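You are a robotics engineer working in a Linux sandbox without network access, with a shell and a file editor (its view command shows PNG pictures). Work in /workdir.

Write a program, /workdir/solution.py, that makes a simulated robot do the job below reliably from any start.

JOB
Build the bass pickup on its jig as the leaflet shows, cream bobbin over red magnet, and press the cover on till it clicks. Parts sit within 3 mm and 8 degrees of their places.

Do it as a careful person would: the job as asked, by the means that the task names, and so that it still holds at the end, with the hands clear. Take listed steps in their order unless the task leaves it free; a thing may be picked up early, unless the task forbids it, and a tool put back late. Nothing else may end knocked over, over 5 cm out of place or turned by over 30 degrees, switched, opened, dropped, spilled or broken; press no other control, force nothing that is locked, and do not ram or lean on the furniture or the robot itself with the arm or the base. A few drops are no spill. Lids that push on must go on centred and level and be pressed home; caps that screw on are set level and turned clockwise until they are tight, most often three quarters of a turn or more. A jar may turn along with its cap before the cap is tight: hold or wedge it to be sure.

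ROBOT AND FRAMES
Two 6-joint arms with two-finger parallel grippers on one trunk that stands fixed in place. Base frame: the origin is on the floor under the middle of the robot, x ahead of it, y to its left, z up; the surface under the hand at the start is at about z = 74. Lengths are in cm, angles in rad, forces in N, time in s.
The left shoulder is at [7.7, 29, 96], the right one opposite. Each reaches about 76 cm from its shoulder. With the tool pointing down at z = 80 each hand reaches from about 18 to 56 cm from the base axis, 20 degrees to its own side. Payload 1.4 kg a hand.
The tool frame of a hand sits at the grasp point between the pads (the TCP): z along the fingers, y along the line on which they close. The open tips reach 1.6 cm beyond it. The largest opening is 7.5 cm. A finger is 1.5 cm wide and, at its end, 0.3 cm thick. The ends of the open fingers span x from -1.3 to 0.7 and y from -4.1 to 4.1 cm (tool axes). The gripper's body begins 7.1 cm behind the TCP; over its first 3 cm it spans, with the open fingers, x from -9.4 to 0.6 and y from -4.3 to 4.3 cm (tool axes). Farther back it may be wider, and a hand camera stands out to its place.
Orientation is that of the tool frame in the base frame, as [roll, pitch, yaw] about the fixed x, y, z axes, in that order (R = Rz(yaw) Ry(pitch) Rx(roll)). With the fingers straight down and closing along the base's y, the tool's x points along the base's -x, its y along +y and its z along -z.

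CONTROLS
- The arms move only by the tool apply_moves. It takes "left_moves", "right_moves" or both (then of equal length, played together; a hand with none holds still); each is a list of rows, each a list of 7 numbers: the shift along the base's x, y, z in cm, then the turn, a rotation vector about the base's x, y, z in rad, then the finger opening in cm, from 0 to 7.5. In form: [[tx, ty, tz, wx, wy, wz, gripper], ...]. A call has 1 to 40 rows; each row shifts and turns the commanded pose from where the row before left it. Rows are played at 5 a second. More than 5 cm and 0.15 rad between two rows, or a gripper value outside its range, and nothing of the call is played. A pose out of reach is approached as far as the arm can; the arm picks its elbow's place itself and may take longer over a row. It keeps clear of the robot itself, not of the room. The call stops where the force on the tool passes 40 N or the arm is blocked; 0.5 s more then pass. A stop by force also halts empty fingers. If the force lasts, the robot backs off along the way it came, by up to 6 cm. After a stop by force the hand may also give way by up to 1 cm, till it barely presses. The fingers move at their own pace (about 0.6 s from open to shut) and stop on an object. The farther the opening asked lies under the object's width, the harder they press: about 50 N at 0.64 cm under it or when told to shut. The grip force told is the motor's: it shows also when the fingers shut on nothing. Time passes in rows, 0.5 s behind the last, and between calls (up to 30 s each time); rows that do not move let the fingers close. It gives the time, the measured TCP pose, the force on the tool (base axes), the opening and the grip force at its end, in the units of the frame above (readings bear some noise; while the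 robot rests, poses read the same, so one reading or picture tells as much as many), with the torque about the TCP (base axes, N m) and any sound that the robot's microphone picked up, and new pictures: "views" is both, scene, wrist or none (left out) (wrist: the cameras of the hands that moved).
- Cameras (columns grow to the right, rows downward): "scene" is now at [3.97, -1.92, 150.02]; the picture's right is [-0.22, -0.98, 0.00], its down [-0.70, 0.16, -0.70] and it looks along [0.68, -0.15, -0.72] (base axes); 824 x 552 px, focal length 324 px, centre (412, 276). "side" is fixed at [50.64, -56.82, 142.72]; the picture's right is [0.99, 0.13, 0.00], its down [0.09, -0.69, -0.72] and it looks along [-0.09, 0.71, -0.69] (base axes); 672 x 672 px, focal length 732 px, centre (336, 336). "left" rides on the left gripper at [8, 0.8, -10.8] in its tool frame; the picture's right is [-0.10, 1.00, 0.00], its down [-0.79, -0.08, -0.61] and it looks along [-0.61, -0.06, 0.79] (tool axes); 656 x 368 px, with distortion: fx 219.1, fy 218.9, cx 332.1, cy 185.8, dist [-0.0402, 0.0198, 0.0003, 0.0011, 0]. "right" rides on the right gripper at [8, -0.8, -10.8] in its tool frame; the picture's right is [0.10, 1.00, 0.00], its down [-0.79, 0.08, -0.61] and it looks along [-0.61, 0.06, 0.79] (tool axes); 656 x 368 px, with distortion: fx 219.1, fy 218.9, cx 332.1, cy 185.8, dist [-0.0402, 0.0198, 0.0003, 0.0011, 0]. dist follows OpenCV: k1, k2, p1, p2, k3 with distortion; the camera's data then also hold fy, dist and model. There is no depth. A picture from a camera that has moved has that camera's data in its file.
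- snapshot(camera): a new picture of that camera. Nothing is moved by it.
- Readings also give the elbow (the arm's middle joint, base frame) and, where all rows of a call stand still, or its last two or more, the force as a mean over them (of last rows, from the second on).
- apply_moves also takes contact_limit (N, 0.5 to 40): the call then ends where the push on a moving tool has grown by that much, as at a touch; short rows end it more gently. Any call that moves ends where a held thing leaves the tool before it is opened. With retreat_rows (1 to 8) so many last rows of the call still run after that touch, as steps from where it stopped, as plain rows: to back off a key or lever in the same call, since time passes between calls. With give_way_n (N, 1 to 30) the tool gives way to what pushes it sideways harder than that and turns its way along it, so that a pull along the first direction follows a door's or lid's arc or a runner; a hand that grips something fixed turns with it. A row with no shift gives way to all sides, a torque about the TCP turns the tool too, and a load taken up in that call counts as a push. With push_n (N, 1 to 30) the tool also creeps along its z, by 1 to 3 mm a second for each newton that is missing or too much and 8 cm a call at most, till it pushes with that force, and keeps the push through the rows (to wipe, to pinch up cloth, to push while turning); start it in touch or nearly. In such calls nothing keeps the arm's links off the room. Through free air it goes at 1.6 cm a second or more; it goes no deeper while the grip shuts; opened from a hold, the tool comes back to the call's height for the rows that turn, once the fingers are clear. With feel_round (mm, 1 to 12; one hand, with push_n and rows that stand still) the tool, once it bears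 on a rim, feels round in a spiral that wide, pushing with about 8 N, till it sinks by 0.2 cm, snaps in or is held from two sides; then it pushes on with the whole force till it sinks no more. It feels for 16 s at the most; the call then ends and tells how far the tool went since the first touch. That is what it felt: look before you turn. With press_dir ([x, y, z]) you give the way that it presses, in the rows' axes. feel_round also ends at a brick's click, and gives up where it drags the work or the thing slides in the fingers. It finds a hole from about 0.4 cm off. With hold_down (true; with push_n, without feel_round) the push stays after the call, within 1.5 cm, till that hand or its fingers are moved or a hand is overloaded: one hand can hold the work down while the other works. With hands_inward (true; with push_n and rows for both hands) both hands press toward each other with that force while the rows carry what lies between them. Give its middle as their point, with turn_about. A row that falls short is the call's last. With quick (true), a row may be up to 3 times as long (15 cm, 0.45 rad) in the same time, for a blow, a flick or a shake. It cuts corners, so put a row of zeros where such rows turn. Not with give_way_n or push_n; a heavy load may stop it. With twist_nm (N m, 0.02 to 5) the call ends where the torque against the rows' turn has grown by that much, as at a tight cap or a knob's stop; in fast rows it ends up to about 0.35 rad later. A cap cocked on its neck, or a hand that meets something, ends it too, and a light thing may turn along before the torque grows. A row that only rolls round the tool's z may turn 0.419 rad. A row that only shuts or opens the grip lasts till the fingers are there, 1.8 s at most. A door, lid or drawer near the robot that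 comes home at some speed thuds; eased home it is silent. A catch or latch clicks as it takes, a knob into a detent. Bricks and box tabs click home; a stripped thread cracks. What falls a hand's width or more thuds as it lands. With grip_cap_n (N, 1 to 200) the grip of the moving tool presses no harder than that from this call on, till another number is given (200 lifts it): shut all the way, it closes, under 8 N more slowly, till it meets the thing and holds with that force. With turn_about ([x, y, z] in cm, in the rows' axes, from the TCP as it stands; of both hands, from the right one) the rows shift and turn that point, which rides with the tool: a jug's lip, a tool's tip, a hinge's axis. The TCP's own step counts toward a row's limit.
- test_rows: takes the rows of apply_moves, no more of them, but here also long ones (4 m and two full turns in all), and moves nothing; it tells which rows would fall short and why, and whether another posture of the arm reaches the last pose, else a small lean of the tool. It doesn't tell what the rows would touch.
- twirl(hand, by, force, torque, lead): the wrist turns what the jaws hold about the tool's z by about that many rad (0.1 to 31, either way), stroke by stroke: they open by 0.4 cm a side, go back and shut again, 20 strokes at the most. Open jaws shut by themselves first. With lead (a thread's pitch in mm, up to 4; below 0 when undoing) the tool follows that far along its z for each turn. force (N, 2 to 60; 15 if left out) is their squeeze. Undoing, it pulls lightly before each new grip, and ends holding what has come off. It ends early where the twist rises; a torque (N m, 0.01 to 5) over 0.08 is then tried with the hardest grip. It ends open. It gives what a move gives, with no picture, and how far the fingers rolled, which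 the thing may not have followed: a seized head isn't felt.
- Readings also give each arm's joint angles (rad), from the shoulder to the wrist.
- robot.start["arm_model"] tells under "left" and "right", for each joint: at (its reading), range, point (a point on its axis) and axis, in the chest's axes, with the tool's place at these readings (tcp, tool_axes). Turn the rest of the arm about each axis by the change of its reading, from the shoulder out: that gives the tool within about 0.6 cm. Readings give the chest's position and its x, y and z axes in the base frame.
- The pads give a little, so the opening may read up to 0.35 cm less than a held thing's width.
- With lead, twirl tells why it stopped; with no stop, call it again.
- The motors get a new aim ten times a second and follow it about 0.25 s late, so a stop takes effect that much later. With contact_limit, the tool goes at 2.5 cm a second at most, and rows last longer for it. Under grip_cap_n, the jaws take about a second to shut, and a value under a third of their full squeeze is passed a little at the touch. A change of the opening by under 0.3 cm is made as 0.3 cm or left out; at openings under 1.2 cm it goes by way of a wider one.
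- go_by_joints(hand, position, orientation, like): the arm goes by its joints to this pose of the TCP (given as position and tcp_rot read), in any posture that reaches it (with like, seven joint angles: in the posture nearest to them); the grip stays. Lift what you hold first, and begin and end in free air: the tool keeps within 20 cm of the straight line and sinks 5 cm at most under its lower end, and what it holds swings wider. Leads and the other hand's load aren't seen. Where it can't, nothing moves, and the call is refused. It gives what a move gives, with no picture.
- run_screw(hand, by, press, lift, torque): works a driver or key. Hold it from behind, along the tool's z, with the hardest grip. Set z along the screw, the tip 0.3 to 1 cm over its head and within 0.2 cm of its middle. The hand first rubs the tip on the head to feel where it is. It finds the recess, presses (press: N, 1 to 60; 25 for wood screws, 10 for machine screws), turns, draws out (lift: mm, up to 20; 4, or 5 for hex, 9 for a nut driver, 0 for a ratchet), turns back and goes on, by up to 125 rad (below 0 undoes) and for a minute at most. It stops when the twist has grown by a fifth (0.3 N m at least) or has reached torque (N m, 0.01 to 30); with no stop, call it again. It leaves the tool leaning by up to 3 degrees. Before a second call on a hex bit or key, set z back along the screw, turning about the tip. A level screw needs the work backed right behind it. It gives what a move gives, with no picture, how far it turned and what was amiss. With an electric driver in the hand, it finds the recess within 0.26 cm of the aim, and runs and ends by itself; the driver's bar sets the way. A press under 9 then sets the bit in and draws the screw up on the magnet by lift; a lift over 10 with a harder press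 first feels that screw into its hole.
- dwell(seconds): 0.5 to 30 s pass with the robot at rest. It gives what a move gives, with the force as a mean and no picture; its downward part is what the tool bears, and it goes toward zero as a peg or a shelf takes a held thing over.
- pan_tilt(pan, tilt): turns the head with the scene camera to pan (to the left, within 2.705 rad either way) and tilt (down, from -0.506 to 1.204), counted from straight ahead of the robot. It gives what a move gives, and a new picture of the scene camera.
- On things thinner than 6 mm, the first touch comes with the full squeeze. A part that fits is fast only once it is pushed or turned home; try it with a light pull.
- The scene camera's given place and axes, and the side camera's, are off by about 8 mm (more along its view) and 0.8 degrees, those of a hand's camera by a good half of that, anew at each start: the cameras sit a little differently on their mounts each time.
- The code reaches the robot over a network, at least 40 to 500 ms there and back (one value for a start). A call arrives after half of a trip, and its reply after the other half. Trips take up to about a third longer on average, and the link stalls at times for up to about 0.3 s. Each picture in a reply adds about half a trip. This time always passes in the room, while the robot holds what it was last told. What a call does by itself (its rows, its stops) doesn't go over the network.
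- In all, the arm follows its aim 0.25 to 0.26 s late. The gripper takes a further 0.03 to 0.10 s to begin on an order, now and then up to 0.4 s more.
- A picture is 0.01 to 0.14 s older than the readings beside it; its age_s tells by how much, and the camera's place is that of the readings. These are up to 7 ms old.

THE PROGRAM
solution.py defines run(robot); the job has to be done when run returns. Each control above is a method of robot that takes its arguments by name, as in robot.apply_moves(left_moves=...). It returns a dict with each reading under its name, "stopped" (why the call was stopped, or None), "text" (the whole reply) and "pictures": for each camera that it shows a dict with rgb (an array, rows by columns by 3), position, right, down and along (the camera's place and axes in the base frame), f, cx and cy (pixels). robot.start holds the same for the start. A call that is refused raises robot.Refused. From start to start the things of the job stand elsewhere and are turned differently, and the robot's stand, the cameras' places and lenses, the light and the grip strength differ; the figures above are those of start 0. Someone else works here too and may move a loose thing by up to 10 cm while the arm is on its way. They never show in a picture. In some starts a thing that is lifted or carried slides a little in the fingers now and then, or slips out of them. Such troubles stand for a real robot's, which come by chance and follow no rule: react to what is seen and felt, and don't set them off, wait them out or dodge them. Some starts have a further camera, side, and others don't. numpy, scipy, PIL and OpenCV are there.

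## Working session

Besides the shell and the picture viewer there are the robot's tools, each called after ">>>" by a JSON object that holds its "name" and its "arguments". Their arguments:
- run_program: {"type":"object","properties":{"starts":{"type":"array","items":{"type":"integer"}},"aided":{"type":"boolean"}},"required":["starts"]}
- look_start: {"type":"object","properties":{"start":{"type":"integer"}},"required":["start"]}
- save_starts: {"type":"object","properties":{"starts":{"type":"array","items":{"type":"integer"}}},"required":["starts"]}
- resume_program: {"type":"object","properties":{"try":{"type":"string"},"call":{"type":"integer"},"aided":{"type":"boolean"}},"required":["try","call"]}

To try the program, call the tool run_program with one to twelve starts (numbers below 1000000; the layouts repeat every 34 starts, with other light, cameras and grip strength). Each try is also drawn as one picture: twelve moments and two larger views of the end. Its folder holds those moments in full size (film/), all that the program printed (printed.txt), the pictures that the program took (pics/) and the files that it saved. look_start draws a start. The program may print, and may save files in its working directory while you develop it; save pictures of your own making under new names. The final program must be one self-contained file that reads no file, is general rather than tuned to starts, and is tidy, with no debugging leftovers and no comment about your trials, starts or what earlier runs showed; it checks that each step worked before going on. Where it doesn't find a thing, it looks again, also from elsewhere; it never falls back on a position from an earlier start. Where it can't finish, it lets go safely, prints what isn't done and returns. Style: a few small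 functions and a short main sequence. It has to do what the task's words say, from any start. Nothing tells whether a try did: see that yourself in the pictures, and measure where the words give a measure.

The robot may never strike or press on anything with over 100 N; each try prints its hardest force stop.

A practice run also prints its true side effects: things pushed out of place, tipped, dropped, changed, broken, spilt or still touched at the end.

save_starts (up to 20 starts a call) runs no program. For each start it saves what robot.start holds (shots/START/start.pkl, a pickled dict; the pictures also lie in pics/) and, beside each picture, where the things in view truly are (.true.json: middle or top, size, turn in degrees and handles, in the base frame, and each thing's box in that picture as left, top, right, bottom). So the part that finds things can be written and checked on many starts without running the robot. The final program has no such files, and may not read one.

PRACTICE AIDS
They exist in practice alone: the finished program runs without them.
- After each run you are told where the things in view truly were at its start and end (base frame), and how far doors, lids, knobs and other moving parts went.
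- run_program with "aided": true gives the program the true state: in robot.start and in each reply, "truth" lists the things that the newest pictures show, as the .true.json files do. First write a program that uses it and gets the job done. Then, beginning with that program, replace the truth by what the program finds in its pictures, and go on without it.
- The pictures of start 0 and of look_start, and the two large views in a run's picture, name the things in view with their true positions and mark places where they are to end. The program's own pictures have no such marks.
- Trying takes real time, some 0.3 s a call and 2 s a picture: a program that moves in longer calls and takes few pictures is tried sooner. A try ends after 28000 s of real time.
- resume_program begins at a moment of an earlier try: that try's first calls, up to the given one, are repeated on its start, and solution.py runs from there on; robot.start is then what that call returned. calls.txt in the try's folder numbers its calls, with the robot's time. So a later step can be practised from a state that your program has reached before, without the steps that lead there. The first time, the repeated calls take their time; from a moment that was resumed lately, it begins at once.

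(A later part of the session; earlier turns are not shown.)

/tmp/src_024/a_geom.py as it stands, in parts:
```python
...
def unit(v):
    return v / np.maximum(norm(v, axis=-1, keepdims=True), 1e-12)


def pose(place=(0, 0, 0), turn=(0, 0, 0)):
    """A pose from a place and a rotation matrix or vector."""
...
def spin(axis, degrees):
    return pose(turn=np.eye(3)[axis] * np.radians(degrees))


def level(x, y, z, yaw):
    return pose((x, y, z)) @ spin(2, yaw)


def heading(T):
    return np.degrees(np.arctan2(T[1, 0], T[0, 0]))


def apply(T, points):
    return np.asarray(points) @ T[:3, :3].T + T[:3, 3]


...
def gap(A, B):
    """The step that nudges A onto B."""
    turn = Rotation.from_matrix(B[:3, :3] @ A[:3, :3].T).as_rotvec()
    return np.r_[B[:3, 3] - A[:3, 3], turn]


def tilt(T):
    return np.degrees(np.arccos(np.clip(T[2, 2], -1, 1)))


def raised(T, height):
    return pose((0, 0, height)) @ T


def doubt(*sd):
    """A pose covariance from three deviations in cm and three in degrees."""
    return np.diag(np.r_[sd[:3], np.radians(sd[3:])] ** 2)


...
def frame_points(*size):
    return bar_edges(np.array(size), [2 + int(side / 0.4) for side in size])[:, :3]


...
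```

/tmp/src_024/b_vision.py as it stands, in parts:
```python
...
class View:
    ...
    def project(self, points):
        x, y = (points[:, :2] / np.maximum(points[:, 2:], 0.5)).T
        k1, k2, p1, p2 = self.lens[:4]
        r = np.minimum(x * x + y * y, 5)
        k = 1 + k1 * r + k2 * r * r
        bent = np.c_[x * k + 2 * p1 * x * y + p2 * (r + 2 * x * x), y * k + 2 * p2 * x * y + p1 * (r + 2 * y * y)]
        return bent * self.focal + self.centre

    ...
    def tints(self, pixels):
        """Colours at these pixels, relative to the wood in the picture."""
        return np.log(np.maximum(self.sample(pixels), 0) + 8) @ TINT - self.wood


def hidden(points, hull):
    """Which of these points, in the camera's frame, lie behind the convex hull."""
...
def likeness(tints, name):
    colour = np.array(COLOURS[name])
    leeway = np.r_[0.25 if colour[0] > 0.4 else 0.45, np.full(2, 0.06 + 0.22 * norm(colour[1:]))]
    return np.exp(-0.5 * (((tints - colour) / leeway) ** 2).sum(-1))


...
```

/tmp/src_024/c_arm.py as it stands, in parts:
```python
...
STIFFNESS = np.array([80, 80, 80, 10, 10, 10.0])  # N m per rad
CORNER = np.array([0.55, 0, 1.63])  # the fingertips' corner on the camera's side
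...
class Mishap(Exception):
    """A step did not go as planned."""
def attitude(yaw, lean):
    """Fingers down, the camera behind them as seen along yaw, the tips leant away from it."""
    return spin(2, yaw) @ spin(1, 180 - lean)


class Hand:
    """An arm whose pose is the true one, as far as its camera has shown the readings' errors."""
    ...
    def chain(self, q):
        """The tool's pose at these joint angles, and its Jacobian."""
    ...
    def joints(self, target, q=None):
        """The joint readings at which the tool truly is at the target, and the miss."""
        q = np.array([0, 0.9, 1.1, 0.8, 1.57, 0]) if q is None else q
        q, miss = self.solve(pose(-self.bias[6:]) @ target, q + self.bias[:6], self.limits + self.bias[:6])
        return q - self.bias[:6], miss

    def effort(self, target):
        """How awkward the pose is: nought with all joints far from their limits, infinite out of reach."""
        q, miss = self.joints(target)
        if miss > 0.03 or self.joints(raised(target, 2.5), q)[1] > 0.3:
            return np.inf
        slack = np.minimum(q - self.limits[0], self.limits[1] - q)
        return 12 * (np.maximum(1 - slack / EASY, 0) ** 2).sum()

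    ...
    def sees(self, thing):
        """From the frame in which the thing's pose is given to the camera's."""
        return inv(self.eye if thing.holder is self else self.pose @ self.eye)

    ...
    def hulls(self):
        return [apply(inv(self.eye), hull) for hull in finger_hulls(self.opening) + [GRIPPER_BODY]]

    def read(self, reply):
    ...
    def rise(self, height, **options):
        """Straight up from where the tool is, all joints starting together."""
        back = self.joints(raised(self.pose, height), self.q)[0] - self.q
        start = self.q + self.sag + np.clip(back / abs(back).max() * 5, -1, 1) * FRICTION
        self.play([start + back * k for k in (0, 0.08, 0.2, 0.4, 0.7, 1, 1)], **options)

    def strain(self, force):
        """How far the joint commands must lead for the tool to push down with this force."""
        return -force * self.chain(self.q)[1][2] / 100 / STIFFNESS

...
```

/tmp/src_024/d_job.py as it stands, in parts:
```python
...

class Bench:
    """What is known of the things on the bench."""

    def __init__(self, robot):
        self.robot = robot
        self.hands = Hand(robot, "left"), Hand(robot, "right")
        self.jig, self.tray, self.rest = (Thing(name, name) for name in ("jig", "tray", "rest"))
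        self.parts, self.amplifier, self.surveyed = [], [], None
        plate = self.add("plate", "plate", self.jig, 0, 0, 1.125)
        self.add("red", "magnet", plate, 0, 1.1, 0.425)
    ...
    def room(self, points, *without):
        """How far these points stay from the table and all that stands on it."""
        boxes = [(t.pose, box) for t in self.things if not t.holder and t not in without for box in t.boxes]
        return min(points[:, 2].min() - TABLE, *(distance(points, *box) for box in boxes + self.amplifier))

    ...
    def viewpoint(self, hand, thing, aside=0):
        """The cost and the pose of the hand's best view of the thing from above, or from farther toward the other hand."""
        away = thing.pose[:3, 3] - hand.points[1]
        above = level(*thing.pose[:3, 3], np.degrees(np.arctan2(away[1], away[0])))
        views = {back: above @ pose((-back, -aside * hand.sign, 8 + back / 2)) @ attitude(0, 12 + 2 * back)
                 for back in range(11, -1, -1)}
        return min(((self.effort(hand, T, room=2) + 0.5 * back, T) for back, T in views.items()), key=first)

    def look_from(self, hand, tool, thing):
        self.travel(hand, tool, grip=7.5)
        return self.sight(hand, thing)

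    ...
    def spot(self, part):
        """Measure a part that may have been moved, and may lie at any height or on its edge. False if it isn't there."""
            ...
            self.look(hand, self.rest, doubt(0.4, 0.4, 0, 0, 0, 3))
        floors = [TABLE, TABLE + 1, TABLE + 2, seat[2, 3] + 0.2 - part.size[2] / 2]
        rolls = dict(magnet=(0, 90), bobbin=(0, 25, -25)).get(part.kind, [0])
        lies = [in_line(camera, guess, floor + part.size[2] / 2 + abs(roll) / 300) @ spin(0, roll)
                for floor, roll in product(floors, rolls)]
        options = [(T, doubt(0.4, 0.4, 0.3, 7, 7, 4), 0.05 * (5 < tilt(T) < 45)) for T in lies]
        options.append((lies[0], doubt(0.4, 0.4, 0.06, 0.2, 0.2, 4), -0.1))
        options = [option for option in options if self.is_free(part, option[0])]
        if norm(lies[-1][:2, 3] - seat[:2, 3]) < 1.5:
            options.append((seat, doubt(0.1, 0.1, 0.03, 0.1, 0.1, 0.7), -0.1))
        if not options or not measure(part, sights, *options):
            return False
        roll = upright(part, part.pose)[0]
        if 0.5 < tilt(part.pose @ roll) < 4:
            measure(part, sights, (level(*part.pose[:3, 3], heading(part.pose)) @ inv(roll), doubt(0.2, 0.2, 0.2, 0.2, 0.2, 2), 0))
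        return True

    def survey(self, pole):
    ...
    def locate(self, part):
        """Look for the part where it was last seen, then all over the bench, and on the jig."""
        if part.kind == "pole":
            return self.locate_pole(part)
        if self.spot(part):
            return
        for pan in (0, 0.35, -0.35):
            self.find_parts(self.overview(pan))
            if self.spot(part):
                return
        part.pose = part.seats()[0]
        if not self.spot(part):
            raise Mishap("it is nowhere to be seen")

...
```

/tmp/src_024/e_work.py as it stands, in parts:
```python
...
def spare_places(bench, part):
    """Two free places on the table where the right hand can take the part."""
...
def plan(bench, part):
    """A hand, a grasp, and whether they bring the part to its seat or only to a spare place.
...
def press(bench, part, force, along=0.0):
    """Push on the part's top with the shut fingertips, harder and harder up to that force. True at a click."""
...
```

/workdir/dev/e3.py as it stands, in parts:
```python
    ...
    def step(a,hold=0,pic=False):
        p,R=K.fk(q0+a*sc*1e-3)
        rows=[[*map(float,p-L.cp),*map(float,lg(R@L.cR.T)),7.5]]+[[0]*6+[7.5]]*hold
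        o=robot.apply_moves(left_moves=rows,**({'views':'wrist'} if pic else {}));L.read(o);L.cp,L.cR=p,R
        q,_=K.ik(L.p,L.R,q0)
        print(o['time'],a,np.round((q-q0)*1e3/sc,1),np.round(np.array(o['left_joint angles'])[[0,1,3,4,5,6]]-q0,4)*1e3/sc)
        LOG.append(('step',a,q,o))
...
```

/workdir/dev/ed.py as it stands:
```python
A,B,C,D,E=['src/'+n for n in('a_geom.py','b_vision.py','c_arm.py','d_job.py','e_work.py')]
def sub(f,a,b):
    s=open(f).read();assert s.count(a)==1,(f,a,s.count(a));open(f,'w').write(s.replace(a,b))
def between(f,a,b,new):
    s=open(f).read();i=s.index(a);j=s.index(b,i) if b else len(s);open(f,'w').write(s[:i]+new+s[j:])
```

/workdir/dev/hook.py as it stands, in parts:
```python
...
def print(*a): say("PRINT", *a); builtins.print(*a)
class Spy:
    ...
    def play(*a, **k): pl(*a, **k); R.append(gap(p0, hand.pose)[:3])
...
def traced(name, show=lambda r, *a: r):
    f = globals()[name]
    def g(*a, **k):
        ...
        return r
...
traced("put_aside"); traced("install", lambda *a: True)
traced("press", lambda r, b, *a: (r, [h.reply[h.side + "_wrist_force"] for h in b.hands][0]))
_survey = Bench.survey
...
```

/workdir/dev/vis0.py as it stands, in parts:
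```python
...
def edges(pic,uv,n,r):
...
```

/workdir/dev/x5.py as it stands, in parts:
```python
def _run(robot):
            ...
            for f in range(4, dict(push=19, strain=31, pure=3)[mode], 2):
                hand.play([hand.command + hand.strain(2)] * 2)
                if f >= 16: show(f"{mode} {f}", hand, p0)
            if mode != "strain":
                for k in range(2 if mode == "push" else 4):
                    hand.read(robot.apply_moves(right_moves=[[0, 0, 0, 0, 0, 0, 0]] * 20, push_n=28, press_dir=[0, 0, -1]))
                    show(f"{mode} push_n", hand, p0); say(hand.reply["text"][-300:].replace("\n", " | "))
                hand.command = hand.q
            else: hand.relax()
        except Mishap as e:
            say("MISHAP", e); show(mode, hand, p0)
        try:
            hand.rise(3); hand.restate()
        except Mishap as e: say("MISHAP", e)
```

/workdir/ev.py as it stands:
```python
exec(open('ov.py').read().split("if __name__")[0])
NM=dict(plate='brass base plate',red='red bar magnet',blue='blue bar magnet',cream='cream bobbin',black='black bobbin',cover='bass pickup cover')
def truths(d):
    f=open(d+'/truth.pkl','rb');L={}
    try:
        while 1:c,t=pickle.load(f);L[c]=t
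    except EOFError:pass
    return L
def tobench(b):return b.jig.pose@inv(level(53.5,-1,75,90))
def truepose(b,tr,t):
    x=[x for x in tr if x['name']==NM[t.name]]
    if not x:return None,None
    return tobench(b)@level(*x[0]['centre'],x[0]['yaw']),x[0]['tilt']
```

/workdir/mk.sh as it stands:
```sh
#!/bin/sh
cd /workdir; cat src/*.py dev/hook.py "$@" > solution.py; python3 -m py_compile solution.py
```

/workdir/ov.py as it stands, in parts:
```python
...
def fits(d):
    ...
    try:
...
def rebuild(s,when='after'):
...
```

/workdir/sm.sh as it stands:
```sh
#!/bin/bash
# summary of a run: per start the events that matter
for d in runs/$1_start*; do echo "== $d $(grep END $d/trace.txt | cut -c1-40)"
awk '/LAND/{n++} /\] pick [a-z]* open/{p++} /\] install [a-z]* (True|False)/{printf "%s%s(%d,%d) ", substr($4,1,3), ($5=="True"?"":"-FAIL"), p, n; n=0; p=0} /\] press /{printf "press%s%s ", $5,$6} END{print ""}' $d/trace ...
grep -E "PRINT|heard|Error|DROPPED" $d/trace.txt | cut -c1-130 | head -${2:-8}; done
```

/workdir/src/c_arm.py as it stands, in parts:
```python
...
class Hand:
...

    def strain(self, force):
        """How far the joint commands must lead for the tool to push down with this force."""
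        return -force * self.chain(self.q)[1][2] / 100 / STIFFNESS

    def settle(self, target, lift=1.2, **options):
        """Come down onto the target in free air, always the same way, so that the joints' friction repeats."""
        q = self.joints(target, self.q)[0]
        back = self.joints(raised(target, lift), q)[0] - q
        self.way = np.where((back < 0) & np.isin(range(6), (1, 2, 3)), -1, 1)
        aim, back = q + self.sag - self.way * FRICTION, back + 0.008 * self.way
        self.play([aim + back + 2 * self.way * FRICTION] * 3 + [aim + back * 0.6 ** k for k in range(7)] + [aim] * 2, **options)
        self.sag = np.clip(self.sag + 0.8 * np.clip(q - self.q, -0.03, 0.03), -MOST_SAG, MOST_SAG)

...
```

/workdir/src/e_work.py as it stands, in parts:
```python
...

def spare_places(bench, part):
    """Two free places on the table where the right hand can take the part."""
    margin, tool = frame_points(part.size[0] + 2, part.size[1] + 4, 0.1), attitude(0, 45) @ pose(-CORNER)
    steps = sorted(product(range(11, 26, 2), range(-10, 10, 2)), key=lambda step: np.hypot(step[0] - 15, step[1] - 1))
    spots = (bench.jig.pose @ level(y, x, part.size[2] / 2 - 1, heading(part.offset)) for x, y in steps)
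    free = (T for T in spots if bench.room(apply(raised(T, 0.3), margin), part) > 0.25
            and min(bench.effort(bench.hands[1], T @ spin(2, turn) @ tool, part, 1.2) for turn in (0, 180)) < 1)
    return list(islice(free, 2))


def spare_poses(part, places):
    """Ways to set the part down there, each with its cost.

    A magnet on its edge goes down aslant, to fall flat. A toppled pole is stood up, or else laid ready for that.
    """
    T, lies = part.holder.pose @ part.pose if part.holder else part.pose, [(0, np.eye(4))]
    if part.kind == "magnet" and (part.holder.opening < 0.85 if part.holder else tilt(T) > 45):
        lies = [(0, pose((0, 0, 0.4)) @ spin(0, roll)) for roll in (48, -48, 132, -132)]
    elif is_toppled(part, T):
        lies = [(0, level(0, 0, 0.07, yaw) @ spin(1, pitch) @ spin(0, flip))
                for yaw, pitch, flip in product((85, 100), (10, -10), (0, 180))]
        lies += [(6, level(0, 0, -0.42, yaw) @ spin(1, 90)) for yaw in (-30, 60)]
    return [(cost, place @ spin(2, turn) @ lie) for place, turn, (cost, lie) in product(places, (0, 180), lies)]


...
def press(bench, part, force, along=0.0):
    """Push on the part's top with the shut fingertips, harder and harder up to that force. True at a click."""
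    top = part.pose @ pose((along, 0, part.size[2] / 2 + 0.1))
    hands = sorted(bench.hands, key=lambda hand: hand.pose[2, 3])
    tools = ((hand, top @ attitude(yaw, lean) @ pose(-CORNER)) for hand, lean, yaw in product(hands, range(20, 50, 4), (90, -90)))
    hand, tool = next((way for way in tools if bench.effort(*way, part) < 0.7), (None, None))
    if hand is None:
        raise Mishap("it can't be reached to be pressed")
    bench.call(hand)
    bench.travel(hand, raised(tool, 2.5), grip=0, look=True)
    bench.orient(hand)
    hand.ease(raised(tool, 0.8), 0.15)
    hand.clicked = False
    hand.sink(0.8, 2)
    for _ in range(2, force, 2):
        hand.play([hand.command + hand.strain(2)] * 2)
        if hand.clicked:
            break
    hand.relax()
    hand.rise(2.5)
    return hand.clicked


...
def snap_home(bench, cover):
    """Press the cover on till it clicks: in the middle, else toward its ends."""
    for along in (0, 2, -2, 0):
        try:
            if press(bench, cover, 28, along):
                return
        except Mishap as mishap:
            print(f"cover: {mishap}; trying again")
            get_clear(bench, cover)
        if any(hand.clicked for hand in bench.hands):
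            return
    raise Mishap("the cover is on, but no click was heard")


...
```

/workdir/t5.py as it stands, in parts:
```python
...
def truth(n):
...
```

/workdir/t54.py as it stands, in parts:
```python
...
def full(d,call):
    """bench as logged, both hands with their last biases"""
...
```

```bash
cd /workdir; cat > t57.py <<'E'
exec(open('ev.py').read())
P=np.array(list(product(1.95*np.arange(-2,3),(-1.8,-1.1,0,1.1,1.8),[1.05])))
for d in sorted(glob.glob('runs/02[0-4]_start*'))+sorted(glob.glob('runs/019_start*')):
    if not os.path.exists(d+'/fits.pkl'):continue
    F=fits(d);TR=truths(d) if os.path.exists(d+'/truth.pkl') else {}
    s=''
    for x in F:
        if x['thing']!=16 or x['after']['things'][16][3] or x['after']['opening']<7:continue
        b,H,t=rebuild(x)
        Q=apply(H.sees(t)@t.pose,P);ok=~np.any([hidden(Q,h) for h in H.hulls()],0)
        if not ok.any():continue
        T=H.view.tints(H.view.project(Q[ok])[None])[0]
        tr=[y for y in TR.get(x['call'],[]) if 'cover' in y['name']]
        e=norm(apply(tobench(b),tr[0]['centre'])-t.pose[:3,3]) if tr else 99
        s+=f" {x['call']}:{'BAD' if e>0.8 else ''}{(likeness(T,'cover')>0.1).mean():.2f}/{(T[:,0]<-0.2).mean():.2f}"
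    if s:print(d[5:],s)
E
python3 t57.py
```

```text
022_start40  466:1.00/1.00 481:1.00/1.00 481:1.00/1.00
022_start41  433:1.00/1.00 453:1.00/1.00
022_start42  402:1.00/1.00 425:1.00/1.00 425:1.00/1.00
022_start43  592:1.00/1.00 609:1.00/1.00
023_start44  389:1.00/1.00 411:BAD0.92/0.80 431:BAD0.60/0.72 436:BAD0.88/1.00 442:BAD0.84/1.00 447:BAD0.84/0.96 452:BAD0.80/1.00 457:BAD0.80/1.00 459:1.00/1.00 459:1.00/1.00
023_start47  599:1.00/1.00 622:1.00/1.00 622:1.00/1.00
023_start48  378:1.00/1.00 395:1.00/1.00 395:1.00/1.00
023_start49  381:1.00/1.00 396:1.00/1.00 408:1.00/1.00 431:1.00/1.00 431:1.00/1.00
024_start47  370:1.00/1.00 387:1.00/1.00
024_start51  366:BAD0.32/0.32 368:BAD0.48/0.52
024_start52  435:1.00/1.00 450:1.00/1.00
024_start53  387:1.00/1.00 407:1.00/1.00
024_start55  397:BAD0.44/0.52
024_start56  385:BAD0.36/0.36 387:BAD0.32/0.36 389:BAD0.36/0.32 391:BAD0.40/0.48
024_start57  387:1.00/1.00 407:1.00/1.00
024_start58  383:1.00/1.00 400:1.00/1.00
024_start59  361:1.00/1.00 364:1.00/1.00 382:1.00/1.00
019_start12  299:1.00/1.00 323:1.00/1.00 323:1.00/1.00
019_start16  294:1.00/1.00 314:1.00/1.00 314:1.00/1.00
019_start9  382:BAD1.00/1.00 382:BAD1.00/1.00 387:1.00/1.00 387:1.00/1.00 396:1.00/1.00 396:1.00/1.00 412:1.00/1.00 412:1.00/1.00
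```

```bash
cd /workdir; cat > /tmp/e.py <<'E'
exec(open('dev/ed.py').read())
between(D,'        views = {back:','    def look_from','''        best = (np.inf, None)
        for back, shift in product(range(12), (0, 3, 6)):
            cost = 0.5 * back + 0.3 * shift
            if cost < best[0]:
                tool = above @ pose((-back, -(aside + shift) * hand.sign, 8 + back / 2)) @ attitude(0, 12 + 2 * back)
                best = min(best, (cost + self.effort(hand, tool, room=2), tool), key=first)
        return best

''')
sub(D,"        if norm(lies[-1][:2, 3] - seat[:2, 3]) < 1.5:","        if part.taken and norm(lies[-1][:2, 3] - seat[:2, 3]) < 1.5:")
sub(D,'''doubt(0.2, 0.2, 0.2, 0.2, 0.2, 2), 0))
        return True
''','''doubt(0.2, 0.2, 0.2, 0.2, 0.2, 2), 0))
        return part is not self.cover or is_dark(hand, part)
''')
sub(D,'''class Bench:
''','''def is_dark(hand, cover):
    """Whether the hand sees the cover's colour all over its top, since the bare pickup has much the same edges."""
    top = list(product(1.95 * np.arange(-2, 3), (-1.8, -1.1, 0, 1.1, 1.8), [cover.size[2] / 2]))
    pixels = hand.view.project(apply(hand.sees(cover) @ cover.pose, top))
    return (likeness(hand.view.tints(pixels[None]), "cover") > 0.1).mean() > 0.7


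class Bench:
''')
sub(D,'''        if not self.spot(part):
            raise Mishap("it is nowhere to be seen")''','''        if not (part.taken and self.spot(part)):
            raise Mishap("it is nowhere to be seen")''')
between(E,'def spare_places','def spare_poses','''def spare_places(bench, part):
    """Two free places on the table where the right hand can take the part, if possible even when it leans far."""
    margin = frame_points(part.size[0] + 2, part.size[1] + 4, 0.1)
    steps = sorted(product(range(11, 26, 2), range(-10, 10, 2)), key=lambda step: np.hypot(step[0] - 15, step[1] - 1))
    spots = [bench.jig.pose @ level(y, x, part.size[2] / 2 - 1, heading(part.offset)) for x, y in steps]
    tools = [[spin(2, turn) @ attitude(0, lean) @ pose(-CORNER) for turn in (0, 180)] for lean in (43, 37, 30)]
    free = (T for pair, T in product(tools, spots) if bench.room(apply(raised(T, 0.3), margin), part) > 0.25
            and min(bench.effort(bench.hands[1], T @ tool, part, 1.2) for tool in pair) < 1)
    return list(islice(free, 2))


''')
between(C,'    def strain','    def settle','''    def strain(self, force, slant=0.0):
        """How far the joint commands must lead for the tool to push down with this force, and outward with a share of it."""
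        T, J = self.chain(self.q)
        return force * np.r_[slant * unit(T[:2, 3] - self.points[1, :2]), -1] @ J[:3] / 100 / STIFFNESS

    def lead(self):
        """How far the commanded place is ahead of the tool."""
        return norm(gap(self.reading, self.chain(self.command)[0])[:3])

''')
E
python3 /tmp/e.py; ./mk.sh; cat sim0.py | head -20; cat > t56.py <<'E'
exec(open('t54.py').read().split("if __name__=='__main__':\n  for s,c")[0])
for st,c in ((59,382),(47,387),(52,450)):
 b=full(f'runs/024_start{st}',c);part=b.cover
 top = part.pose @ pose((0, 0, part.size[2] / 2 + 0.1))
 for H in b.hands:
  away=top[:3,3]-H.points[1];az=np.degrees(np.arctan2(away[1],away[0]))
  for yaw in (0,az):
    for lean in range(16,50,2):
        T=pose(top[:3,3])@attitude(yaw,lean)@pose(-CORNER);e=b.effort(H,T,part)
        if e>0.7:continue
        H.q=H.joints(T)[0]
        print(st,H.side,round(yaw),lean,round(e,2),[norm(gap(H.chain(H.q)[0],H.chain(H.q+H.strain(30,s))[0])[:3]).round(1) for s in (0,.15,.25,.3,.4)]);break
for s,c in ((51,359),(55,390),(56,378)):
    b=full(f'runs/024_start{s}',c);print(s,[b.viewpoint(h,b.cover)[0] for h in b.hands]);H,g,d=plan(b,b.cover);print(H.side,d,180-tilt(b.cover.pose@g))
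b=full('runs/024_start54',44);print([p[:3,3] for p in spare_places(b,b.parts[1])]);H,g,d=plan(b,b.parts[1]);print(H.side,d)
E
python3 t56.py
```

```text
import pickle,glob,re,json
for f in sorted(glob.glob('src/*.py')):exec(open(f).read())
np.set_printoptions(precision=2,suppress=True,linewidth=200)
class Fake:
    def __init__(s,n):s.start=pickle.load(open(f'shots/{n}/start.pkl','rb'))
59 left 0 30 0.09 [np.float64(19.3), np.float64(17.0), np.float64(15.4), np.float64(14.6), np.float64(13.1)]
59 left -33 26 0.26 [np.float64(19.1), np.float64(16.7), np.float64(15.1), np.float64(14.3), np.float64(12.8)]
59 right 0 24 0.25 [np.float64(17.5), np.float64(15.1), np.float64(13.6), np.float64(12.8), np.float64(11.4)]
59 right 31 22 0.26 [np.float64(17.4), np.float64(15.0), np.float64(13.5), np.float64(12.7), np.float64(11.3)]
47 left 0 26 0.13 [np.float64(19.7), np.float64(17.2), np.float64(15.6), np.float64(14.8), np.float64(13.2)]
47 left -31 24 0.02 [np.float64(19.8), np.float64(17.4), np.float64(15.7), np.float64(14.9), np.float64(13.3)]
47 right 0 26 0.62 [np.float64(16.8), np.float64(14.5), np.float64(13.0), np.float64(12.3), np.float64(10.9)]
47 right 33 24 0.53 [np.float64(17.0), np.float64(14.6), np.float64(13.1), np.float64(12.4), np.float64(11.0)]
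52 left 0 26 0.25 [np.float64(19.2), np.float64(16.8), np.float64(15.2), np.float64(14.5), np.float64(12.9)]
52 left -33 24 0.06 [np.float64(19.4), np.float64(17.0), np.float64(15.3), np.float64(14.5), np.float64(13.0)]
52 right 0 26 0.19 [np.float64(17.2), np.float64(14.8), np.float64(13.2), np.float64(12.4), np.float64(11.0)]
52 right 32 24 0.14 [np.float64(17.2), np.float64(14.8), np.float64(13.2), np.float64(12.5), np.float64(11.0)]
51 [np.float64(3.4863958780171265), inf]
left True 43.0
55 [np.float64(2.010358152604767), inf]
left True 38.0
56 [np.float64(3.107971680517237), inf]
left True 38.0
[array([34.8, -4. , 74.3]), array([34.8,  2. , 74.3])]
left False
```

```bash
cd /workdir; cat > /tmp/e.py <<'E'
exec(open('dev/ed.py').read())
between(E,'    for _ in range(2, force, 2):','    hand.relax()\n    hand.rise(2.5)\n    return hand.clicked','''    for pushed in range(2, force, 2):  # the arm is stiffer against a slanting push, and stops if it trails by 15 cm
        hand.play([hand.command + hand.strain(2, 0.45 * (pushed >= 10))] * 2)
        if hand.clicked or hand.lead() > 13.5:
            break
''')
sub(E,'press(bench, cover, 28, along)','press(bench, cover, 30, along)')
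sub('dev/hook.py','''traced("press", lambda r, b, *a: (r, [h.reply[h.side + "_wrist_force"] for h in b.hands][0]))''','''traced("press", lambda r, b, *a: (r, RELAXED[-1]))
RELAXED, _relax = [None], Hand.relax
def relax(H): RELAXED.append((H.side[0], H.reply[H.side + "_wrist_force"][2], round(float(H.lead()), 1))); _relax(H)
Hand.relax = relax''')
E
python3 /tmp/e.py; sed -i 's/printf "press%s%s ", \$5,\$6/printf "press%s%s%s%s ", $5,$6,$7,$8/' sm.sh; ./mk.sh
```

```text
(no output)
```

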